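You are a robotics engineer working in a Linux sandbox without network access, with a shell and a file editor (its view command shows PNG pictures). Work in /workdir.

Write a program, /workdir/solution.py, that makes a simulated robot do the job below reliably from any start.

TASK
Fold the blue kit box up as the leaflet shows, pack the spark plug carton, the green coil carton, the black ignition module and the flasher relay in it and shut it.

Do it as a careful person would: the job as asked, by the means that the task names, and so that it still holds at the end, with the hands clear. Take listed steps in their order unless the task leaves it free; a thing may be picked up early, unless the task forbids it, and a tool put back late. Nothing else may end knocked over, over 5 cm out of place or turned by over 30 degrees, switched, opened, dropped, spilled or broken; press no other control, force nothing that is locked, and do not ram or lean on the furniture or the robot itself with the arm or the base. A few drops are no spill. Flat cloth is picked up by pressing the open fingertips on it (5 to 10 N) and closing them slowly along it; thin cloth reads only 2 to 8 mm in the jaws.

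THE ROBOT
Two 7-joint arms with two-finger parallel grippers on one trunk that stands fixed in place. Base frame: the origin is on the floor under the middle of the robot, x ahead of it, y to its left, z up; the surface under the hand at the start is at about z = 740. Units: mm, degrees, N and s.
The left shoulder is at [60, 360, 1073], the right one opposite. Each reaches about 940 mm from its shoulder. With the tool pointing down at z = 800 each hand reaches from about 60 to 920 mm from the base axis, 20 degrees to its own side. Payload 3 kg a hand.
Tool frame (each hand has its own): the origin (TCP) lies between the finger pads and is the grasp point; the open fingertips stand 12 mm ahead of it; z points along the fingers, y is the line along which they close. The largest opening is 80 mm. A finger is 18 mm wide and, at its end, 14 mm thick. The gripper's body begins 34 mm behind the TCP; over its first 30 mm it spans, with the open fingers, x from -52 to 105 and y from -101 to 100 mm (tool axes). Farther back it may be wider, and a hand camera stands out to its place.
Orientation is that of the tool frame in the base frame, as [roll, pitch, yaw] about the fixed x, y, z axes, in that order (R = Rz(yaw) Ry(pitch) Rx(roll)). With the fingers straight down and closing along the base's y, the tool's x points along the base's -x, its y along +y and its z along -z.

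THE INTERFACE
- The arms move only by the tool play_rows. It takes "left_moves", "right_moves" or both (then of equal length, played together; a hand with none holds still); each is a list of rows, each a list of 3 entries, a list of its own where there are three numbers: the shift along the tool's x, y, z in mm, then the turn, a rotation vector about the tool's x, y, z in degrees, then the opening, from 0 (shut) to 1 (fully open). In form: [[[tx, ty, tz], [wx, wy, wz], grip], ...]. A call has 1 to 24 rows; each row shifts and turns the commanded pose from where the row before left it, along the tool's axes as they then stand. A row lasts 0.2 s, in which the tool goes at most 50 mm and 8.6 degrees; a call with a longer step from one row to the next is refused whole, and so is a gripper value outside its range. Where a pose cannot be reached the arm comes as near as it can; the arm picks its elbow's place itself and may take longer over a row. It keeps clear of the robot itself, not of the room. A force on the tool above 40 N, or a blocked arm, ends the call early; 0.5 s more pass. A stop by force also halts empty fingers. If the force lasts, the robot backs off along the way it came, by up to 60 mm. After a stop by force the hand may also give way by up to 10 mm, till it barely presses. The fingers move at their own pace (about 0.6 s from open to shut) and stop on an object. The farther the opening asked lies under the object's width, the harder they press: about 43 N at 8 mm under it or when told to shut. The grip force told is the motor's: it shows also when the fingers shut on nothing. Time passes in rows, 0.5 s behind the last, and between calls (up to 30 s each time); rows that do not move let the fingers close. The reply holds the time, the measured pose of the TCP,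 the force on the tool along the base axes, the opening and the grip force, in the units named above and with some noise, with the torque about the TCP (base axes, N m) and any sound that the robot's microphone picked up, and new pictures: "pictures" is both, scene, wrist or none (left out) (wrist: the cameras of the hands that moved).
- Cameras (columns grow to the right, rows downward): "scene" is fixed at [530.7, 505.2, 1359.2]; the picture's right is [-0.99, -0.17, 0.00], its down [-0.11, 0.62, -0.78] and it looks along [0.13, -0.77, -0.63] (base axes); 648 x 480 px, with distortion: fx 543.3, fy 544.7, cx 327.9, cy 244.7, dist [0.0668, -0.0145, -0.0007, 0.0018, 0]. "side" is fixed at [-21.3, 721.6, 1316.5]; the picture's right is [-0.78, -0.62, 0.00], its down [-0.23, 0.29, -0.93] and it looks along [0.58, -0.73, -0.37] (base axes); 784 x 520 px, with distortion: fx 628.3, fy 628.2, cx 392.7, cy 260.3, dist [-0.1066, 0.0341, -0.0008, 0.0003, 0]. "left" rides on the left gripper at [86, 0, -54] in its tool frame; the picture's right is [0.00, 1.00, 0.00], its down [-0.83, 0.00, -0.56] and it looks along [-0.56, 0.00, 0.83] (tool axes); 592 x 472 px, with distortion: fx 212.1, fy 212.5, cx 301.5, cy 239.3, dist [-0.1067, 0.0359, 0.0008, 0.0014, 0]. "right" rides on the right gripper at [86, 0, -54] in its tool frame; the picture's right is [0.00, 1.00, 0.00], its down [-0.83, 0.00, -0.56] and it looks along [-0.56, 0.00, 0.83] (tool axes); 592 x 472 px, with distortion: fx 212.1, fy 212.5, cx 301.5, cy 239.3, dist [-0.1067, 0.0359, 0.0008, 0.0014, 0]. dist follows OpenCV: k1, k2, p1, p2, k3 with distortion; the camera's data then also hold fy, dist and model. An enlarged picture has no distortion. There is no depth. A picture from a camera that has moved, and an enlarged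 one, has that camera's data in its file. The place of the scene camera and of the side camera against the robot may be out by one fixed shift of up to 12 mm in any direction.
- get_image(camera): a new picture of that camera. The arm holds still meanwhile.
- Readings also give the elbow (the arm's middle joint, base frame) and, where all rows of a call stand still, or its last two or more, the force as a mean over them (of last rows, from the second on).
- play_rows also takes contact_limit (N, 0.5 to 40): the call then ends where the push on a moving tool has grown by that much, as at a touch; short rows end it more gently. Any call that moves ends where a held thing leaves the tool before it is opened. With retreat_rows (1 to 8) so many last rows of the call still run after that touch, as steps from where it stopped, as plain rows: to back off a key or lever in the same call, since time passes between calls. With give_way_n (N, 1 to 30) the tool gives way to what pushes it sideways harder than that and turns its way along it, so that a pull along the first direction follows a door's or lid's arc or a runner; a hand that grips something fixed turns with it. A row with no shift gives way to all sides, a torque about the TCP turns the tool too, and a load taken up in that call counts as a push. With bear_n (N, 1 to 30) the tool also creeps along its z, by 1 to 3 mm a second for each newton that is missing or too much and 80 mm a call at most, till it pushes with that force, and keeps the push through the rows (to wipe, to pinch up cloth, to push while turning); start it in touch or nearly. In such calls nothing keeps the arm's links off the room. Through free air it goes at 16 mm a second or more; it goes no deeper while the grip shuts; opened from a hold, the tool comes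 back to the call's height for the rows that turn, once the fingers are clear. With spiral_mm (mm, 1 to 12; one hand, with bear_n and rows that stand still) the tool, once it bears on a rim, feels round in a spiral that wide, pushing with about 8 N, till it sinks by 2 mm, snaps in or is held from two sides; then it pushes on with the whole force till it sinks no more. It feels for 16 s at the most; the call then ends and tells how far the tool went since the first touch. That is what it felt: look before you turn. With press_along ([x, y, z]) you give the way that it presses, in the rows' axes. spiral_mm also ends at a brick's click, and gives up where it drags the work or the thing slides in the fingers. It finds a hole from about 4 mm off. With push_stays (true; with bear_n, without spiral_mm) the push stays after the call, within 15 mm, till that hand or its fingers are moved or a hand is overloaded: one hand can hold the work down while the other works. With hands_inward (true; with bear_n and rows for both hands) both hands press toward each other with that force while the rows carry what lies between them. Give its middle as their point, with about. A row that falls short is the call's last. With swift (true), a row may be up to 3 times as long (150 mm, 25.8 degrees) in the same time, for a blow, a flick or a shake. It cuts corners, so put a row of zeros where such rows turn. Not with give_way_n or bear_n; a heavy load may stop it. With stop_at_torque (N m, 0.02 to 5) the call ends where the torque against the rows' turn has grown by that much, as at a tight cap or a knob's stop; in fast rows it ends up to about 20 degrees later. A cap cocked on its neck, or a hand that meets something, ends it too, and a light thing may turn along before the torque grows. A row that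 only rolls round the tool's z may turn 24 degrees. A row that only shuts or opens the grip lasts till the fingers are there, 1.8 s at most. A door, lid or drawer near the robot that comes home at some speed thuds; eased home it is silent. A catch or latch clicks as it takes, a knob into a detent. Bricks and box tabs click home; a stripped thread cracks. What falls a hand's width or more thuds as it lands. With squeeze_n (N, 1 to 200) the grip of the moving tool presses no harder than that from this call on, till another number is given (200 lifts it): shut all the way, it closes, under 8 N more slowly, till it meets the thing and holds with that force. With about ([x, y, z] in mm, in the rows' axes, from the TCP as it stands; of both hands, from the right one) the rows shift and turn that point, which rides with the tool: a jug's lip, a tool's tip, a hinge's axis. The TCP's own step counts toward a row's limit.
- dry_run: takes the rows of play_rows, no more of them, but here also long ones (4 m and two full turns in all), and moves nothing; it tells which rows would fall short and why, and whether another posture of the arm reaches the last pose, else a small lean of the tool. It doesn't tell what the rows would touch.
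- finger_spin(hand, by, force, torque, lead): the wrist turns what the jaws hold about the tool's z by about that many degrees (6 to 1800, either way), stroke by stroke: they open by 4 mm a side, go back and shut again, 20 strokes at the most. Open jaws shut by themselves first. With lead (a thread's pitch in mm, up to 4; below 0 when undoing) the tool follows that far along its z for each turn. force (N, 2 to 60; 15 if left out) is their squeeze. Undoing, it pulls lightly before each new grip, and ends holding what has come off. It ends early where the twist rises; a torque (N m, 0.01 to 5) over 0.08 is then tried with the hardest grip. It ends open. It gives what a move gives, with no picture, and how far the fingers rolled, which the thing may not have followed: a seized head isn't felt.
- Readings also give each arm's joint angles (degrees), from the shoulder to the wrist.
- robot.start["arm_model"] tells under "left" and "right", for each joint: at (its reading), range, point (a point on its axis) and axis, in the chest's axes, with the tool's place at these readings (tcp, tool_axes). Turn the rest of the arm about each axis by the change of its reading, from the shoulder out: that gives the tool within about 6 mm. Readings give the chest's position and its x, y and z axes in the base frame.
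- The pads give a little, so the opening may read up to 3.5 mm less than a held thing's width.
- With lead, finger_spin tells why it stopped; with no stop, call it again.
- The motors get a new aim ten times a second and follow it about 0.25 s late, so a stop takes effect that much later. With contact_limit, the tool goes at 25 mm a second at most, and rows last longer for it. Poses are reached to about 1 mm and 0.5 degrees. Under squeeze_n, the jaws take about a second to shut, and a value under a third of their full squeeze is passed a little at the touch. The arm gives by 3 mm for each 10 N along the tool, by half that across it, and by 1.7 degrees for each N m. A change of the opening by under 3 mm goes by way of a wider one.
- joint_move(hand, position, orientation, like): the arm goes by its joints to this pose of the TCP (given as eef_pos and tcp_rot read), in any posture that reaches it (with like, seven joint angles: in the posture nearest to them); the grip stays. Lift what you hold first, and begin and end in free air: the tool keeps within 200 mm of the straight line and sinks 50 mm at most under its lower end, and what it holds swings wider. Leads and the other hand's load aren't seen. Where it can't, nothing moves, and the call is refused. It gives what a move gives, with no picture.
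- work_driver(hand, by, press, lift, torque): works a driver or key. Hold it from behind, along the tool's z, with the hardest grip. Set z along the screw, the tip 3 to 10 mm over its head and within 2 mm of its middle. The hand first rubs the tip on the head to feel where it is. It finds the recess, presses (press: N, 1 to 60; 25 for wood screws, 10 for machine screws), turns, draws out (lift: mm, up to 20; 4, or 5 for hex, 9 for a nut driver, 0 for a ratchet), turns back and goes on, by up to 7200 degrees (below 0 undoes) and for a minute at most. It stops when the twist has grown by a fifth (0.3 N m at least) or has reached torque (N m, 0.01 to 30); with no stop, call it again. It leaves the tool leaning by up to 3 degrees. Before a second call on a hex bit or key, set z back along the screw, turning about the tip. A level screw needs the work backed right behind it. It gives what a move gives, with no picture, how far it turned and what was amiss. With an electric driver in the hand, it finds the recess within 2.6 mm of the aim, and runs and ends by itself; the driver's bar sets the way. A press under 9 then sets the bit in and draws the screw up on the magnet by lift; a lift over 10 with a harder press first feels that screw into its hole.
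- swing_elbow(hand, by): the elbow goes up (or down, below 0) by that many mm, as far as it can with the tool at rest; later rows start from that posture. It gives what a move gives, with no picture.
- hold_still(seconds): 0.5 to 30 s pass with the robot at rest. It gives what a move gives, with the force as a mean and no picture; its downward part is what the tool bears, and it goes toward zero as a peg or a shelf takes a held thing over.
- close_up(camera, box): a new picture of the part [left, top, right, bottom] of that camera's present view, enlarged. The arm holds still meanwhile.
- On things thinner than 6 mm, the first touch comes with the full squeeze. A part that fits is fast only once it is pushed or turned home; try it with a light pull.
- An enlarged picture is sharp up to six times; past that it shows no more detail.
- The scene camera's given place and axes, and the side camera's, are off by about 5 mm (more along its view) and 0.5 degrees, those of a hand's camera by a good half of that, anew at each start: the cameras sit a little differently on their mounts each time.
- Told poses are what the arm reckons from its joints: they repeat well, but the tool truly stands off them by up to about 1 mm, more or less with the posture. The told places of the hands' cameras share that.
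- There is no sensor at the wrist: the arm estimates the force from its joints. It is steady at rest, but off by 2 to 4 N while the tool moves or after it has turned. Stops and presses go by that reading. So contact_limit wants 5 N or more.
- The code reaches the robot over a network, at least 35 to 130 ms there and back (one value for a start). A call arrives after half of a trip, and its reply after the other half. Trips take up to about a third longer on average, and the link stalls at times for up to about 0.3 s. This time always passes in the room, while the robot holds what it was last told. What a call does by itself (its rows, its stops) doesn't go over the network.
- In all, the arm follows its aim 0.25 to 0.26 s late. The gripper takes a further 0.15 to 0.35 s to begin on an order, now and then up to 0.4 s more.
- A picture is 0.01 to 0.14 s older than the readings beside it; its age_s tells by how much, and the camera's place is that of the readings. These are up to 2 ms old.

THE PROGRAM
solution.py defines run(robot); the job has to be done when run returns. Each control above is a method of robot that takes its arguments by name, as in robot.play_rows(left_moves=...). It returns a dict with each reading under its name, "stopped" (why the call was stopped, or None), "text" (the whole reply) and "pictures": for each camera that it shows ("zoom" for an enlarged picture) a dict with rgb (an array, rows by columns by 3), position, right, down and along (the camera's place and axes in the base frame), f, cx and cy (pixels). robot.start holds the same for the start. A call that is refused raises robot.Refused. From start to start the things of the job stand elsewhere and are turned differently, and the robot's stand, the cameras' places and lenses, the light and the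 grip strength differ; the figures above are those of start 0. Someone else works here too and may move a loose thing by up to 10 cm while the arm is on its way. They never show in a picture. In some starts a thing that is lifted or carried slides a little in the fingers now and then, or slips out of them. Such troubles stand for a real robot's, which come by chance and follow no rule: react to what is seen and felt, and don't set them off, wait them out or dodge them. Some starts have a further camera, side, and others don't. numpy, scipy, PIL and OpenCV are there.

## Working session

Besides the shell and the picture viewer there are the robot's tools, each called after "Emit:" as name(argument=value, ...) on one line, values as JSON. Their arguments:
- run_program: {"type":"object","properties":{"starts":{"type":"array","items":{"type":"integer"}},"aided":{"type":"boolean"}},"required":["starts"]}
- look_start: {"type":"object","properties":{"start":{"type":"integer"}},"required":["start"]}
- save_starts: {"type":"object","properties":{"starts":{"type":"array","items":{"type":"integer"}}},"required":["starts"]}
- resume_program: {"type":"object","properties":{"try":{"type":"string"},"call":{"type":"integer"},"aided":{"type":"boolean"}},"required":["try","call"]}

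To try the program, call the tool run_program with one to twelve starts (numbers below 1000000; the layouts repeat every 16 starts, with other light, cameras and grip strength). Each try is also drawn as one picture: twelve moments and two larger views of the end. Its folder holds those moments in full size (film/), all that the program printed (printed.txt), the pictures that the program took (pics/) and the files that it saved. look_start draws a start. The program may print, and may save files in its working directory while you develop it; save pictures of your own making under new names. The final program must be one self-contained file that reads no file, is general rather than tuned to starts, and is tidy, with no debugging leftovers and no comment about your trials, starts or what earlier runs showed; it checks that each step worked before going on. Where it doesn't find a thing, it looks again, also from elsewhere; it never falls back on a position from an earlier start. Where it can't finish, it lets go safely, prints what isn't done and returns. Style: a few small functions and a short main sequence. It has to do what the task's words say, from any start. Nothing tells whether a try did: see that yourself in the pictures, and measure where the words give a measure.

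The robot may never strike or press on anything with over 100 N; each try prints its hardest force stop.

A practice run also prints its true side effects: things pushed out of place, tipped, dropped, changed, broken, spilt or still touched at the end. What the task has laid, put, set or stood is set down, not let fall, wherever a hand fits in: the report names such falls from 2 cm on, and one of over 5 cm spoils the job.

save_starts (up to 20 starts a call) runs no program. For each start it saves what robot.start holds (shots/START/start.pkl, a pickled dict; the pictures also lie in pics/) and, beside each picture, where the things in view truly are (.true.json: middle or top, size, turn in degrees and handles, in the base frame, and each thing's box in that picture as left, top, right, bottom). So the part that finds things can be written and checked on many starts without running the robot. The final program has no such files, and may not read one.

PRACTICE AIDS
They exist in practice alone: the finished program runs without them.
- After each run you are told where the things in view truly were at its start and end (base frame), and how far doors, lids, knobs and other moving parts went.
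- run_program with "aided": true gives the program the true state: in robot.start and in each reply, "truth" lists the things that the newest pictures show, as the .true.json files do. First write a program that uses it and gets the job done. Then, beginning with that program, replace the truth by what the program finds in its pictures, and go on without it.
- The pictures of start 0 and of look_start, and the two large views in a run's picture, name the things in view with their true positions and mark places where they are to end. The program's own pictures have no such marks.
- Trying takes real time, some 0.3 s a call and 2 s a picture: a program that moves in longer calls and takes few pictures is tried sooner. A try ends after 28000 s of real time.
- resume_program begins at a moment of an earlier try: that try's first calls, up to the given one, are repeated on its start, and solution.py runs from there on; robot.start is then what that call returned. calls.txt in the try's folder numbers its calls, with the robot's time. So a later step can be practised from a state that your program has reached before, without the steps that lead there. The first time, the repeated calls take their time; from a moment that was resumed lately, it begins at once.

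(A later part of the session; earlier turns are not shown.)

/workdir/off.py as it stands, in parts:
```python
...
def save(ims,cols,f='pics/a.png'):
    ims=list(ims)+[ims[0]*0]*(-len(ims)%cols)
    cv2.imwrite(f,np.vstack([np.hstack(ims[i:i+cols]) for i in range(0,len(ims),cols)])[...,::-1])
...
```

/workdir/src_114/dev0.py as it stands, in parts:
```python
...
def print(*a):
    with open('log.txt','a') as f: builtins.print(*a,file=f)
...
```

```bash
cd /workdir; ls; find . -name '*zoom.png' | head -5
```

```text
cam.py
e1.py
ed.py
fake.py
ik.py
lf
lg
looks.py
lp
ls_
mc.py
mk
mont.py
mx
off.py
old
pics
rounds.py
runs
shots
solution.py
src
src_101
src_114
src_bak7
src_ok092
src_ok093
src_ok108
start0
t1.py
t10.py
t11.py
t12.py
t13.py
t14.py
t15.py
t16.py
t17.py
t18.py
t19.py
t2.py
t20.py
t3.py
t4.py
t5.py
t6.py
t7.py
t8.py
t9.py
tr.py
x1.py
x2.py
x3.py
x4.py
xlib.py
./runs/050_start7/pics/004_zoom.png
./runs/050_start2/pics/004_zoom.png
./runs/050_start6/pics/004_zoom.png
./runs/050_start4/pics/004_zoom.png
./runs/002_start0/pics/011_zoom.png
```

```bash
cd /workdir; ls runs/00[1-4]*/pics | head -60; ls pics | head -30
```

```text
runs/002_start0/pics:
000_left.json
000_left.png
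000_right.json
000_right.png
000_scene.json
000_scene.png
000_side.json
000_side.png
001_zoom.json
001_zoom.png
002_zoom.json
002_zoom.png
003_zoom.json
003_zoom.png
004_zoom.json
004_zoom.png
005_zoom.json
005_zoom.png
006_zoom.json
006_zoom.png
007_zoom.json
007_zoom.png
008_zoom.json
008_zoom.png
009_zoom.json
009_zoom.png
010_zoom.json
010_zoom.png
011_zoom.json
011_zoom.png
012_zoom.json
012_zoom.png
013_zoom.json
013_zoom.png
014_zoom.json
014_zoom.png
015_zoom.json
015_zoom.png
016_zoom.json
016_zoom.png

runs/003_start1/pics:
000_left.json
000_left.png
000_right.json
000_right.png
000_scene.json
000_scene.png
000_side.json
000_side.png
004_right.json
004_right.png
005_zoom.json
005_zoom.png
006_zoom.json
006_zoom.png
007_zoom.json
007_zoom.png
008_zoom.json
a.png
b.png
m_scene0.png
m_scene1.png
```

```bash
cd /workdir && python3 -c "
from PIL import Image; import glob
F=sorted(glob.glob('runs/003_start1/pics/*zoom.png'))+sorted(glob.glob('runs/002_start0/pics/*zoom.png'))[:8]
W=Image.new('RGB',(1200,((len(F)+5)//6)*160))
for i,f in enumerate(F):
    im=Image.open(f); im.thumbnail((200,160)); W.paste(im,(i%6*200,i//6*160)); print(i,f)
W.save('pics/lm.png')"
```

```text
0 runs/003_start1/pics/005_zoom.png
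1 runs/003_start1/pics/006_zoom.png
2 runs/003_start1/pics/007_zoom.png
3 runs/003_start1/pics/008_zoom.png
4 runs/003_start1/pics/009_zoom.png
5 runs/003_start1/pics/010_zoom.png
6 runs/003_start1/pics/011_zoom.png
7 runs/003_start1/pics/015_zoom.png
8 runs/003_start1/pics/016_zoom.png
9 runs/003_start1/pics/018_zoom.png
10 runs/003_start1/pics/019_zoom.png
11 runs/003_start1/pics/022_zoom.png
12 runs/003_start1/pics/023_zoom.png
13 runs/002_start0/pics/001_zoom.png
14 runs/002_start0/pics/002_zoom.png
15 runs/002_start0/pics/003_zoom.png
16 runs/002_start0/pics/004_zoom.png
17 runs/002_start0/pics/005_zoom.png
18 runs/002_start0/pics/006_zoom.png
19 runs/002_start0/pics/007_zoom.png
20 runs/002_start0/pics/008_zoom.png
```

View /workdir/pics/lm.png

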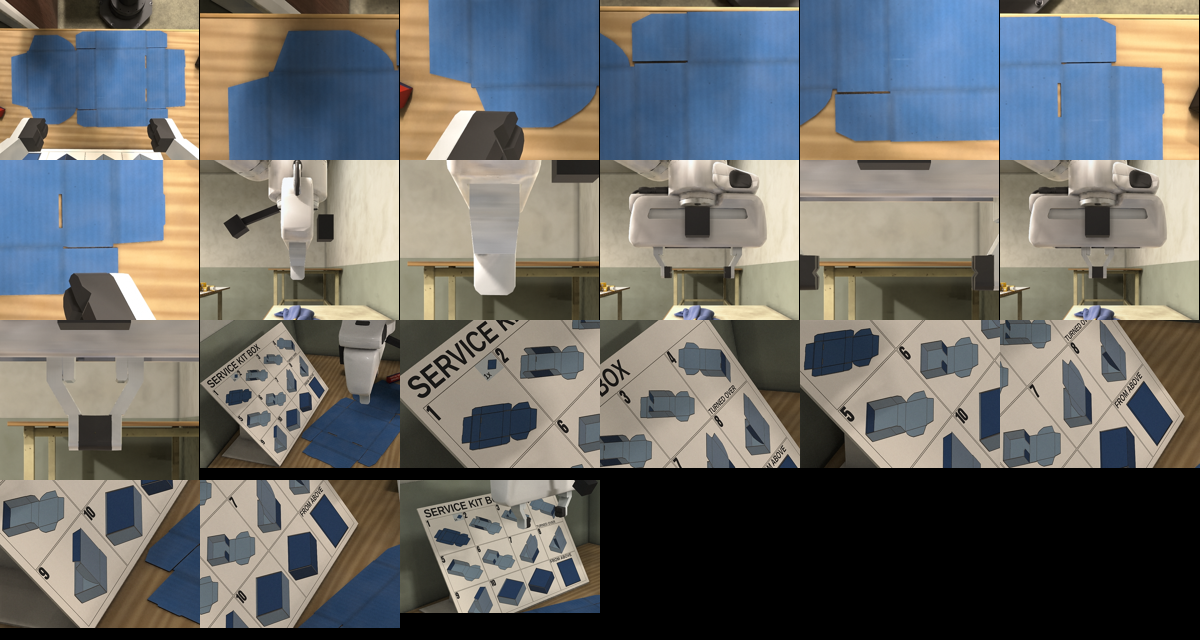

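```bash
cd /workdir && python3 -c "
from PIL import Image
F=['runs/002_start0/pics/%03d_zoom.png'%i for i in (1,5,6,4)]
ims=[Image.open(f) for f in F]; w,h=ims[0].size; print(w,h)
W=Image.new('RGB',(2*w,2*h))
for i,im in enumerate(ims): W.paste(im,(i%2*w,i//2*h))
W.save('pics/lm.png')"
```

```text
648 481
```

View /workdir/pics/lm.png

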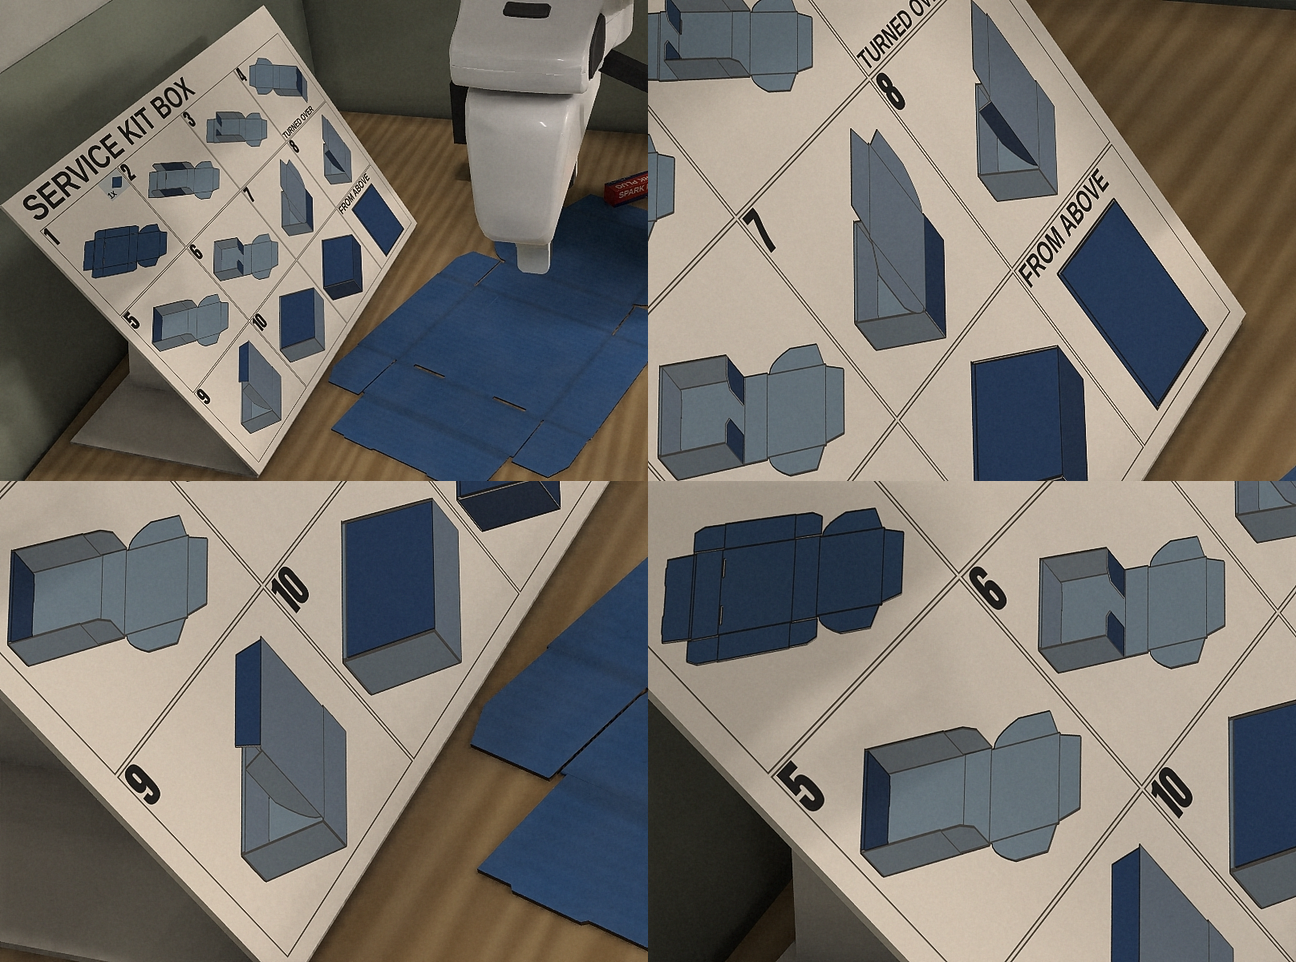

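Emit:
run_program(starts=[200,201,202,203,204,205])

```text
start 200: the program ran to its end; ended at 1283 s after 789 calls; force stops 0; side effects: none; picture: runs/115_start200/film.png
truly, at the start (base frame, mm): blue kit box middle [692.0, -93.0, 741.0], turned 177.0 degrees; spark plug carton middle [876.0, -511.0, 752.0], turned -179.0 degrees; blue kit box inside top [692.0, -94.0, 742.0], turned 177.0 degrees; green coil carton middle [658.0, -501.0, 762.0], turned -29.0 degrees; black ignition module middle [590.0, 140.0, 751.0], turned 46.0 degrees; flasher relay middle [751.0, 150.0, 760.0], turned 35.0 degrees; blue kit box right front ear middle [586.0, 14.0, 741.0], turned to -0.0 degrees (shut 90.0, open 0.0); blue kit box right lid wing middle [580.0, -289.0, 741.0], turned to 0.0 degrees (shut 90.0, open 0.0); blue kit box inner wall middle [700.0, 64.0, 741.0], turned to -0.0 degrees (shut 90.0, open 0.0); blue kit box wall top middle [699.0, 36.0, 741.0], turned to -0.0 degrees (shut 90.0, open 0.0); blue kit box right back ear middle [576.0, -187.0, 741.0], turned to 0.0 degrees (shut 90.0, open 0.0); blue kit box front wall middle [697.0, 8.0, 741.0], turned to -0.0 degrees (shut 90.0, open 0.0); blue kit box right side middle [581.0, -87.0, 741.0], turned to -0.0 degrees (shut 90.0, open 0.0); blue kit box lid middle [683.0, -290.0, 741.0], turned to 0.0 degrees (shut 90.0, open 0.0); blue kit box lid flap middle [678.0, -383.0, 741.0], turned to 0.0 degrees (shut 90.0, open 0.0); blue kit box back wall middle [687.0, -193.0, 741.0], turned to -0.0 degrees (shut 90.0, open 0.0)
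truly, at the end (base frame, mm): blue kit box middle [597.0, -112.0, 741.0], turned 179.0 degrees; spark plug carton middle [587.0, -156.0, 754.0], turned 179.0 degrees; blue kit box inside top [597.0, -114.0, 742.0], turned 179.0 degrees; green coil carton middle [649.0, -109.0, 764.0], turned -92.0 degrees; black ignition module middle [595.0, -93.0, 753.0], turned -92.0 degrees; flasher relay middle [544.0, -93.0, 762.0], turned 58.0 degrees; blue kit box wall top middle [598.0, -40.0, 793.0], turned to 89.1 degrees (shut 90.0, open 0.0); blue kit box back wall middle [595.0, -188.0, 767.0], turned to 87.7 degrees (shut 90.0, open 0.0); blue kit box front wall middle [598.0, -38.0, 767.0], turned to 89.5 degrees (shut 90.0, open 0.0); blue kit box right back ear middle [537.0, -184.0, 767.0], turned to 89.5 degrees (shut 90.0, open 0.0); blue kit box right front ear middle [541.0, -39.0, 767.0], turned to 89.6 degrees (shut 90.0, open 0.0); blue kit box inner wall middle [598.0, -43.0, 767.0], turned to 90.1 degrees (shut 90.0, open 0.0); blue kit box lid flap middle [598.0, -46.0, 769.0], turned to 86.9 degrees (shut 90.0, open 0.0); blue kit box left back ear middle [654.0, -186.0, 767.0], turned to 89.5 degrees (shut 90.0, open 0.0); folded blue t-shirt middle [647.0, 451.0, 769.0], turned -89.0 degrees; blue kit box left front ear middle [655.0, -41.0, 767.0], turned to 89.6 degrees (shut 90.0, open 0.0)
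truly, parts that move: blue kit box right front ear turns from 90 (shut) to 0 (open) degrees: -0 at the start, -37.9 to 154 on the way, 89.6 at the end; blue kit box right lid wing turns from 90 (shut) to 0 (open) degrees: 0 at the start, -0.9 to 152.3 on the way, 90.7 at the end; blue kit box inner wall turns from 90 (shut) to 0 (open) degrees: -0 at the start, -0 to 107.8 on the way, 90.1 at the end; blue kit box wall top turns from 90 (shut) to 0 (open) degrees: -0 at the start, -0.4 to 102.5 on the way, 89.1 at the end; blue kit box right back ear turns from 90 (shut) to 0 (open) degrees: 0 at the start, -37.8 to 153.8 on the way, 89.5 at the end; blue kit box front wall turns from 90 (shut) to 0 (open) degrees: -0 at the start, -0 to 90.5 on the way, 89.5 at the end; blue kit box right side turns from 90 (shut) to 0 (open) degrees: -0 at the start, -0 to 152.1 on the way, 89.3 at the end; blue kit box lid turns from 90 (shut) to 0 (open) degrees: 0 at the start, -0.1 to 93 on the way, 93 at the end

start 201: the program ran to its end; ended at 1239 s after 775 calls; force stops 0; side effects: none; picture: runs/115_start201/film.png
truly, at the start (base frame, mm): blue kit box middle [667.0, -218.0, 741.0], turned -6.0 degrees; spark plug carton middle [727.0, -511.0, 752.0], turned -112.0 degrees; blue kit box inside top [667.0, -217.0, 742.0], turned -6.0 degrees; green coil carton middle [570.0, -546.0, 762.0], turned -95.0 degrees; black ignition module middle [673.0, 182.0, 751.0], turned -128.0 degrees; flasher relay middle [547.0, 131.0, 760.0], turned -85.0 degrees; blue kit box left front ear middle [546.0, -308.0, 741.0], turned to -0.0 degrees (shut 90.0, open 0.0); blue kit box left lid wing middle [584.0, -8.0, 741.0], turned to 0.0 degrees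 (shut 90.0, open 0.0); blue kit box left side middle [555.0, -207.0, 741.0], turned to -0.0 degrees (shut 90.0, open 0.0); blue kit box inner wall middle [652.0, -375.0, 741.0], turned to -0.0 degrees (shut 90.0, open 0.0); blue kit box wall top middle [654.0, -347.0, 741.0], turned to -0.0 degrees (shut 90.0, open 0.0); blue kit box front wall middle [657.0, -319.0, 741.0], turned to -0.0 degrees (shut 90.0, open 0.0); blue kit box left back ear middle [566.0, -108.0, 741.0], turned to 0.0 degrees (shut 90.0, open 0.0); blue kit box lid flap middle [695.0, 71.0, 741.0], turned to 0.0 degrees (shut 90.0, open 0.0); blue kit box lid middle [686.0, -22.0, 741.0], turned to 0.0 degrees (shut 90.0, open 0.0); blue kit box right front ear middle [768.0, -330.0, 741.0], turned to -0.0 degrees (shut 90.0, open 0.0)
truly, at the end (base frame, mm): blue kit box middle [597.0, -115.0, 741.0], turned 180.0 degrees; spark plug carton middle [587.0, -158.0, 754.0], turned -180.0 degrees; blue kit box inside top [597.0, -116.0, 742.0], turned 180.0 degrees; green coil carton middle [649.0, -109.0, 764.0], turned 0.0 degrees; black ignition module middle [594.0, -98.0, 753.0], turned 89.0 degrees; flasher relay middle [542.0, -96.0, 762.0], turned -26.0 degrees; blue kit box wall top middle [597.0, -43.0, 793.0], turned to 89.9 degrees (shut 90.0, open 0.0); blue kit box back wall middle [597.0, -191.0, 767.0], turned to 87.9 degrees (shut 90.0, open 0.0); blue kit box right back ear middle [538.0, -187.0, 767.0], turned to 89.8 degrees (shut 90.0, open 0.0); blue kit box front wall middle [597.0, -40.0, 767.0], turned to 89.5 degrees (shut 90.0, open 0.0); blue kit box left back ear middle [655.0, -188.0, 767.0], turned to 89.5 degrees (shut 90.0, open 0.0); blue kit box inner wall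 middle [597.0, -46.0, 767.0], turned to 89.3 degrees (shut 90.0, open 0.0); blue kit box right front ear middle [540.0, -43.0, 767.0], turned to 89.6 degrees (shut 90.0, open 0.0); blue kit box lid flap middle [597.0, -49.0, 769.0], turned to 86.8 degrees (shut 90.0, open 0.0); blue kit box left front ear middle [654.0, -43.0, 767.0], turned to 89.6 degrees (shut 90.0, open 0.0); blue kit box lid middle [597.0, -121.0, 792.0], turned to 93.1 degrees (shut 90.0, open 0.0)
truly, parts that move: blue kit box left front ear turns from 90 (shut) to 0 (open) degrees: -0 at the start, -45.7 to 154 on the way, 89.6 at the end; blue kit box left lid wing turns from 90 (shut) to 0 (open) degrees: 0 at the start, 0 to 153.3 on the way, 91.4 at the end; blue kit box left side turns from 90 (shut) to 0 (open) degrees: -0 at the start, -0 to 153.9 on the way, 89.3 at the end; blue kit box inner wall turns from 90 (shut) to 0 (open) degrees: -0 at the start, -0 to 109.9 on the way, 89.3 at the end; blue kit box wall top turns from 90 (shut) to 0 (open) degrees: -0 at the start, -0.4 to 102.3 on the way, 89.9 at the end; blue kit box front wall turns from 90 (shut) to 0 (open) degrees: -0 at the start, -0 to 90.5 on the way, 89.5 at the end; blue kit box left back ear turns from 90 (shut) to 0 (open) degrees: 0 at the start, -45.6 to 152.1 on the way, 89.5 at the end; blue kit box lid flap turns from 90 (shut) to 0 (open) degrees: 0 at the start, 0 to 108.9 on the way, 86.8 at the end

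start 202: the program ran to its end; ended at 1235 s after 779 calls; force stops 0; side effects: none; picture: runs/115_start202/film.png
truly, at the start (base frame, mm): blue kit box middle [715.0, -181.0, 741.0], turned -179.0 degrees; spark plug carton middle [637.0, -544.0, 752.0], turned -169.0 degrees; blue kit box inside top [715.0, -182.0, 742.0], turned -179.0 degrees; green coil carton middle [742.0, -517.0, 764.0], turned -105.0 degrees; black ignition module middle [884.0, 132.0, 751.0], turned 145.0 degrees; flasher relay middle [770.0, 39.0, 760.0], turned -83.0 degrees; folded blue t-shirt middle [647.0, 451.0, 769.0], turned -89.0 degrees; blue kit box right lid wing middle [616.0, -384.0, 741.0], turned to 0.0 degrees (shut 90.0, open 0.0); blue kit box right back ear middle [605.0, -283.0, 741.0], turned to 0.0 degrees (shut 90.0, open 0.0); folded blue t-shirt middle [655.0, 442.0, 749.0], turned -91.0 degrees; blue kit box right side middle [603.0, -183.0, 741.0], turned to -0.0 degrees (shut 90.0, open 0.0); blue kit box lid middle [719.0, -379.0, 741.0], turned to -0.0 degrees (shut 90.0, open 0.0); blue kit box back wall middle [717.0, -282.0, 741.0], turned to -0.0 degrees (shut 90.0, open 0.0); blue kit box lid flap middle [720.0, -472.0, 741.0], turned to -0.0 degrees (shut 90.0, open 0.0)
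truly, at the end (base frame, mm): blue kit box middle [599.0, -113.0, 741.0], turned 179.0 degrees; spark plug carton middle [590.0, -157.0, 754.0], turned 178.0 degrees; blue kit box inside top [599.0, -114.0, 742.0], turned 179.0 degrees; green coil carton middle [651.0, -107.0, 764.0], turned -91.0 degrees; black ignition module middle [597.0, -94.0, 753.0], turned 89.0 degrees; flasher relay middle [546.0, -93.0, 762.0], turned -19.0 degrees; blue kit box wall top middle [600.0, -40.0, 793.0], turned to 90.6 degrees (shut 90.0, open 0.0); blue kit box back wall middle [598.0, -188.0, 767.0], turned to 87.7 degrees (shut 90.0, open 0.0); blue kit box front wall middle [600.0, -38.0, 767.0], turned to 89.5 degrees (shut 90.0, open 0.0); blue kit box right back ear middle [539.0, -184.0, 767.0], turned to 89.5 degrees (shut 90.0, open 0.0); blue kit box right front ear middle [543.0, -40.0, 767.0], turned to 89.6 degrees (shut 90.0, open 0.0); blue kit box inner wall middle [600.0, -43.0, 767.0], turned to 88.6 degrees (shut 90.0, open 0.0); blue kit box lid flap middle [600.0, -47.0, 770.0], turned to 87.3 degrees (shut 90.0, open 0.0); blue kit box left back ear middle [657.0, -186.0, 767.0], turned to 89.5 degrees (shut 90.0, open 0.0); blue kit box left front ear middle [657.0, -41.0, 767.0], turned to 89.6 degrees (shut 90.0, open 0.0); folded blue t-shirt middle [647.0, 451.0, 769.0], turned -89.0 degrees
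truly, parts that move: blue kit box right lid wing turns from 90 (shut) to 0 (open) degrees: 0 at the start, -0.1 to 152.3 on the way, 90.3 at the end; blue kit box right back ear turns from 90 (shut) to 0 (open) degrees: 0 at the start, -48.6 to 153.7 on the way, 89.5 at the end; blue kit box right side turns from 90 (shut) to 0 (open) degrees: -0 at the start, -0.1 to 154.6 on the way, 89.3 at the end; blue kit box lid turns from 90 (shut) to 0 (open) degrees: -0 at the start, -0.1 to 92.6 on the way, 92.6 at the end; blue kit box back wall turns from 90 (shut) to 0 (open) degrees: -0 at the start, -2.3 to 90.5 on the way, 87.7 at the end; blue kit box lid flap turns from 90 (shut) to 0 (open) degrees: -0 at the start, -0.1 to 108.2 on the way, 87.3 at the end; blue kit box left lid wing turns from 90 (shut) to 0 (open) degrees: 0 at the start, 0 to 151.9 on the way, 90.2 at the end; blue kit box left back ear turns from 90 (shut) to 0 (open) degrees: 0 at the start, -40.4 to 152.9 on the way, 89.5 at the end

start 203: the program ran to its end; ended at 1253 s after 849 calls; force stops 0; side effects: none; picture: runs/115_start203/film.png
truly, at the start (base frame, mm): blue kit box middle [695.0, -29.0, 741.0], turned 164.0 degrees; spark plug carton middle [678.0, -525.0, 752.0], turned -135.0 degrees; blue kit box inside top [695.0, -30.0, 742.0], turned 164.0 degrees; green coil carton middle [787.0, -440.0, 762.0], turned -99.0 degrees; black ignition module middle [547.0, 184.0, 751.0], turned 57.0 degrees; flasher relay middle [634.0, 169.0, 760.0], turned 13.0 degrees; blue kit box lid flap middle [617.0, -309.0, 741.0], turned to 0.0 degrees (shut 90.0, open 0.0); blue kit box right front ear middle [615.0, 99.0, 741.0], turned to -0.0 degrees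 (shut 90.0, open 0.0); blue kit box right lid wing middle [542.0, -195.0, 741.0], turned to 0.0 degrees (shut 90.0, open 0.0); blue kit box right side middle [588.0, 1.0, 741.0], turned to -0.0 degrees (shut 90.0, open 0.0); blue kit box wall top middle [730.0, 95.0, 741.0], turned to -0.0 degrees (shut 90.0, open 0.0); blue kit box lid middle [642.0, -219.0, 741.0], turned to 0.0 degrees (shut 90.0, open 0.0); blue kit box front wall middle [723.0, 68.0, 741.0], turned to -0.0 degrees (shut 90.0, open 0.0); blue kit box inner wall middle [738.0, 122.0, 741.0], turned to -0.0 degrees (shut 90.0, open 0.0); blue kit box left lid wing middle [740.0, -250.0, 741.0], turned to 0.0 degrees (shut 90.0, open 0.0); blue kit box right back ear middle [561.0, -95.0, 741.0], turned to 0.0 degrees (shut 90.0, open 0.0)
truly, at the end (base frame, mm): blue kit box middle [600.0, -108.0, 741.0], turned 179.0 degrees; spark plug carton middle [590.0, -152.0, 754.0], turned 179.0 degrees; blue kit box inside top [600.0, -110.0, 742.0], turned 179.0 degrees; green coil carton middle [652.0, -104.0, 764.0], turned -91.0 degrees; black ignition module middle [600.0, -90.0, 753.0], turned -92.0 degrees; flasher relay middle [549.0, -88.0, 762.0], turned 81.0 degrees; blue kit box wall top middle [602.0, -36.0, 793.0], turned to 90.6 degrees (shut 90.0, open 0.0); blue kit box front wall middle [602.0, -34.0, 767.0], turned to 89.5 degrees (shut 90.0, open 0.0); blue kit box back wall middle [599.0, -184.0, 767.0], turned to 87.7 degrees (shut 90.0, open 0.0); blue kit box right front ear middle [545.0, -35.0, 767.0], turned to 89.6 degrees (shut 90.0, open 0.0); blue kit box inner wall middle [602.0, -39.0, 767.0], turned to 88.6 degrees (shut 90.0, open 0.0); blue kit box lid flap middle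 [602.0, -42.0, 769.0], turned to 86.9 degrees (shut 90.0, open 0.0); blue kit box right back ear middle [541.0, -180.0, 767.0], turned to 89.5 degrees (shut 90.0, open 0.0); blue kit box left back ear middle [658.0, -182.0, 767.0], turned to 89.5 degrees (shut 90.0, open 0.0); blue kit box left front ear middle [659.0, -37.0, 767.0], turned to 89.6 degrees (shut 90.0, open 0.0); blue kit box lid middle [600.0, -114.0, 792.0], turned to 93.0 degrees (shut 90.0, open 0.0)
truly, parts that move: blue kit box lid flap turns from 90 (shut) to 0 (open) degrees: 0 at the start, 0 to 106.9 on the way, 86.9 at the end; blue kit box right front ear turns from 90 (shut) to 0 (open) degrees: -0 at the start, -49 to 154.1 on the way, 89.6 at the end; blue kit box right lid wing turns from 90 (shut) to 0 (open) degrees: 0 at the start, -0.1 to 153.2 on the way, 90.9 at the end; blue kit box right side turns from 90 (shut) to 0 (open) degrees: -0 at the start, -0 to 154.7 on the way, 89.3 at the end; blue kit box wall top turns from 90 (shut) to 0 (open) degrees: -0 at the start, -0.4 to 102.1 on the way, 90.6 at the end; blue kit box lid turns from 90 (shut) to 0 (open) degrees: 0 at the start, -0.4 to 93 on the way, 93 at the end; blue kit box front wall turns from 90 (shut) to 0 (open) degrees: -0 at the start, -0 to 90.5 on the way, 89.5 at the end; blue kit box inner wall turns from 90 (shut) to 0 (open) degrees: -0 at the start, -0 to 106.4 on the way, 88.6 at the end

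start 204: the program ran to its end; ended at 1206 s after 775 calls; force stops 0; side effects: none; picture: runs/115_start204/film.png
truly, at the start (base frame, mm): blue kit box middle [693.0, -53.0, 741.0], turned -177.0 degrees; spark plug carton middle [773.0, -409.0, 752.0], turned 55.0 degrees; blue kit box inside top [693.0, -54.0, 742.0], turned -177.0 degrees; green coil carton middle [681.0, -592.0, 762.0], turned -145.0 degrees; black ignition module middle [713.0, 221.0, 751.0], turned -13.0 degrees; flasher relay middle [553.0, 165.0, 760.0], turned 101.0 degrees; blue kit box right front ear middle [576.0, 43.0, 741.0], turned to -0.0 degrees (shut 90.0, open 0.0); blue kit box right lid wing middle [600.0, -259.0, 741.0], turned to 0.0 degrees (shut 90.0, open 0.0); blue kit box inner wall middle [685.0, 104.0, 741.0], turned to -0.0 degrees (shut 90.0, open 0.0); blue kit box wall top middle [686.0, 76.0, 741.0], turned to -0.0 degrees (shut 90.0, open 0.0); blue kit box right back ear middle [586.0, -158.0, 741.0], turned to 0.0 degrees (shut 90.0, open 0.0); blue kit box front wall middle [688.0, 48.0, 741.0], turned to -0.0 degrees (shut 90.0, open 0.0); blue kit box right side middle [581.0, -58.0, 741.0], turned to -0.0 degrees (shut 90.0, open 0.0); blue kit box lid middle [702.0, -250.0, 741.0], turned to 0.0 degrees (shut 90.0, open 0.0); blue kit box back wall middle [697.0, -153.0, 741.0], turned to -0.0 degrees (shut 90.0, open 0.0); blue kit box lid flap middle [706.0, -343.0, 741.0], turned to 0.0 degrees (shut 90.0, open 0.0)
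truly, at the end (base frame, mm): blue kit box middle [595.0, -114.0, 741.0], turned 179.0 degrees; spark plug carton middle [586.0, -157.0, 754.0], turned -1.0 degrees; blue kit box inside top [595.0, -115.0, 742.0], turned 179.0 degrees; green coil carton middle [646.0, -110.0, 764.0], turned -90.0 degrees; black ignition module middle [592.0, -92.0, 753.0], turned -89.0 degrees; flasher relay middle [541.0, -95.0, 762.0], turned 152.0 degrees; blue kit box wall top middle [596.0, -41.0, 793.0], turned to 89.9 degrees (shut 90.0, open 0.0); blue kit box back wall middle [594.0, -190.0, 767.0], turned to 87.7 degrees (shut 90.0, open 0.0); blue kit box right back ear middle [536.0, -186.0, 767.0], turned to 89.5 degrees (shut 90.0, open 0.0); blue kit box front wall middle [596.0, -39.0, 767.0], turned to 89.5 degrees (shut 90.0, open 0.0); blue kit box left back ear middle [653.0, -187.0, 767.0], turned to 89.5 degrees (shut 90.0, open 0.0); blue kit box inner wall middle [596.0, -44.0, 767.0], turned to 89.3 degrees (shut 90.0, open 0.0); blue kit box right front ear middle [539.0, -41.0, 767.0], turned to 89.6 degrees (shut 90.0, open 0.0); blue kit box lid flap middle [596.0, -48.0, 769.0], turned to 87.0 degrees (shut 90.0, open 0.0); blue kit box left front ear middle [653.0, -42.0, 767.0], turned to 89.6 degrees (shut 90.0, open 0.0); blue kit box lid middle [595.0, -120.0, 792.0], turned to 92.9 degrees (shut 90.0, open 0.0)
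truly, parts that move: blue kit box right front ear turns from 90 (shut) to 0 (open) degrees: -0 at the start, -38.7 to 154 on the way, 89.6 at the end; blue kit box right lid wing turns from 90 (shut) to 0 (open) degrees: 0 at the start, -0.2 to 152.4 on the way, 90.5 at the end; blue kit box inner wall turns from 90 (shut) to 0 (open) degrees: -0 at the start, -0 to 107.7 on the way, 89.3 at the end; blue kit box wall top turns from 90 (shut) to 0 (open) degrees: -0 at the start, -0.5 to 102 on the way, 89.9 at the end; blue kit box right back ear turns from 90 (shut) to 0 (open) degrees: 0 at the start, -38.6 to 152.4 on the way, 89.5 at the end; blue kit box front wall turns from 90 (shut) to 0 (open) degrees: -0 at the start, -0 to 90.5 on the way, 89.5 at the end; blue kit box right side turns from 90 (shut) to 0 (open) degrees: -0 at the start, -0.1 to 152.3 on the way, 89.3 at the end; blue kit box lid turns from 90 (shut) to 0 (open) degrees: 0 at the start, -1.4 to 92.9 on the way, 92.9 at the end

start 205: the program ran to its end; ended at 1243 s after 771 calls; force stops 0; side effects: none; picture: runs/115_start205/film.png
truly, at the start (base frame, mm): blue kit box middle [675.0, -188.0, 741.0], turned -179.0 degrees; spark plug carton middle [626.0, -479.0, 754.0], turned 3.0 degrees; blue kit box inside top [675.0, -189.0, 742.0], turned -179.0 degrees; green coil carton middle [759.0, -534.0, 762.0], turned -13.0 degrees; black ignition module middle [643.0, 178.0, 751.0], turned -38.0 degrees; flasher relay middle [784.0, 125.0, 760.0], turned -126.0 degrees; blue kit box right back ear middle [565.0, -289.0, 741.0], turned to 0.0 degrees (shut 90.0, open 0.0); blue kit box right lid wing middle [575.0, -391.0, 741.0], turned to 0.0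 degrees (shut 90.0, open 0.0); blue kit box inner wall middle [673.0, -31.0, 741.0], turned to -0.0 degrees (shut 90.0, open 0.0); blue kit box right side middle [563.0, -189.0, 741.0], turned to 0.0 degrees (shut 90.0, open 0.0); blue kit box wall top middle [673.0, -59.0, 741.0], turned to -0.0 degrees (shut 90.0, open 0.0); blue kit box right front ear middle [562.0, -88.0, 741.0], turned to 0.0 degrees (shut 90.0, open 0.0); blue kit box front wall middle [674.0, -87.0, 741.0], turned to -0.0 degrees (shut 90.0, open 0.0); blue kit box back wall middle [677.0, -289.0, 741.0], turned to 0.0 degrees (shut 90.0, open 0.0); blue kit box lid middle [678.0, -386.0, 741.0], turned to -0.0 degrees (shut 90.0, open 0.0); blue kit box left front ear middle [785.0, -85.0, 741.0], turned to -0.0 degrees (shut 90.0, open 0.0)
truly, at the end (base frame, mm): blue kit box middle [596.0, -118.0, 741.0], turned 179.0 degrees; spark plug carton middle [589.0, -163.0, 754.0], turned -1.0 degrees; blue kit box inside top [596.0, -119.0, 742.0], turned 179.0 degrees; green coil carton middle [651.0, -115.0, 764.0], turned 90.0 degrees; black ignition module middle [594.0, -97.0, 753.0], turned -91.0 degrees; flasher relay middle [542.0, -98.0, 762.0], turned -90.0 degrees; blue kit box wall top middle [597.0, -45.0, 793.0], turned to 92.1 degrees (shut 90.0, open 0.0); blue kit box back wall middle [594.0, -194.0, 767.0], turned to 87.7 degrees (shut 90.0, open 0.0); blue kit box right back ear middle [536.0, -189.0, 767.0], turned to 89.5 degrees (shut 90.0, open 0.0); blue kit box left back ear middle [653.0, -191.0, 767.0], turned to 89.5 degrees (shut 90.0, open 0.0); blue kit box front wall middle [597.0, -43.0, 767.0], turned to 89.5 degrees (shut 90.0, open 0.0); blue kit box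 right front ear middle [540.0, -45.0, 767.0], turned to 89.6 degrees (shut 90.0, open 0.0); blue kit box lid flap middle [597.0, -52.0, 771.0], turned to 87.5 degrees (shut 90.0, open 0.0); blue kit box inner wall middle [597.0, -48.0, 767.0], turned to 87.1 degrees (shut 90.0, open 0.0); blue kit box left front ear middle [654.0, -46.0, 767.0], turned to 89.6 degrees (shut 90.0, open 0.0); blue kit box lid middle [595.0, -123.0, 793.0], turned to 92.3 degrees (shut 90.0, open 0.0)
truly, parts that move: blue kit box right back ear turns from 90 (shut) to 0 (open) degrees: 0 at the start, -38.5 to 153.1 on the way, 89.5 at the end; blue kit box right lid wing turns from 90 (shut) to 0 (open) degrees: 0 at the start, -0.1 to 152 on the way, 90.5 at the end; blue kit box inner wall turns from 90 (shut) to 0 (open) degrees: -0 at the start, -0 to 97.4 on the way, 87.1 at the end; blue kit box right side turns from 90 (shut) to 0 (open) degrees: 0 at the start, -0.1 to 152.3 on the way, 89.4 at the end; blue kit box wall top turns from 90 (shut) to 0 (open) degrees: -0 at the start, -0.4 to 102.6 on the way, 92.1 at the end; blue kit box right front ear turns from 90 (shut) to 0 (open) degrees: 0 at the start, -38.6 to 153.6 on the way, 89.6 at the end; blue kit box front wall turns from 90 (shut) to 0 (open) degrees: -0 at the start, -0 to 90.5 on the way, 89.5 at the end; blue kit box back wall turns from 90 (shut) to 0 (open) degrees: 0 at the start, -0.9 to 90.5 on the way, 87.7 at the end
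```

```bash
cd /workdir && mv src_114 src_ok115 && cp solution.py old/solution_115.py; cat runs/115_*/printed.txt
```

```text
(no output)
```

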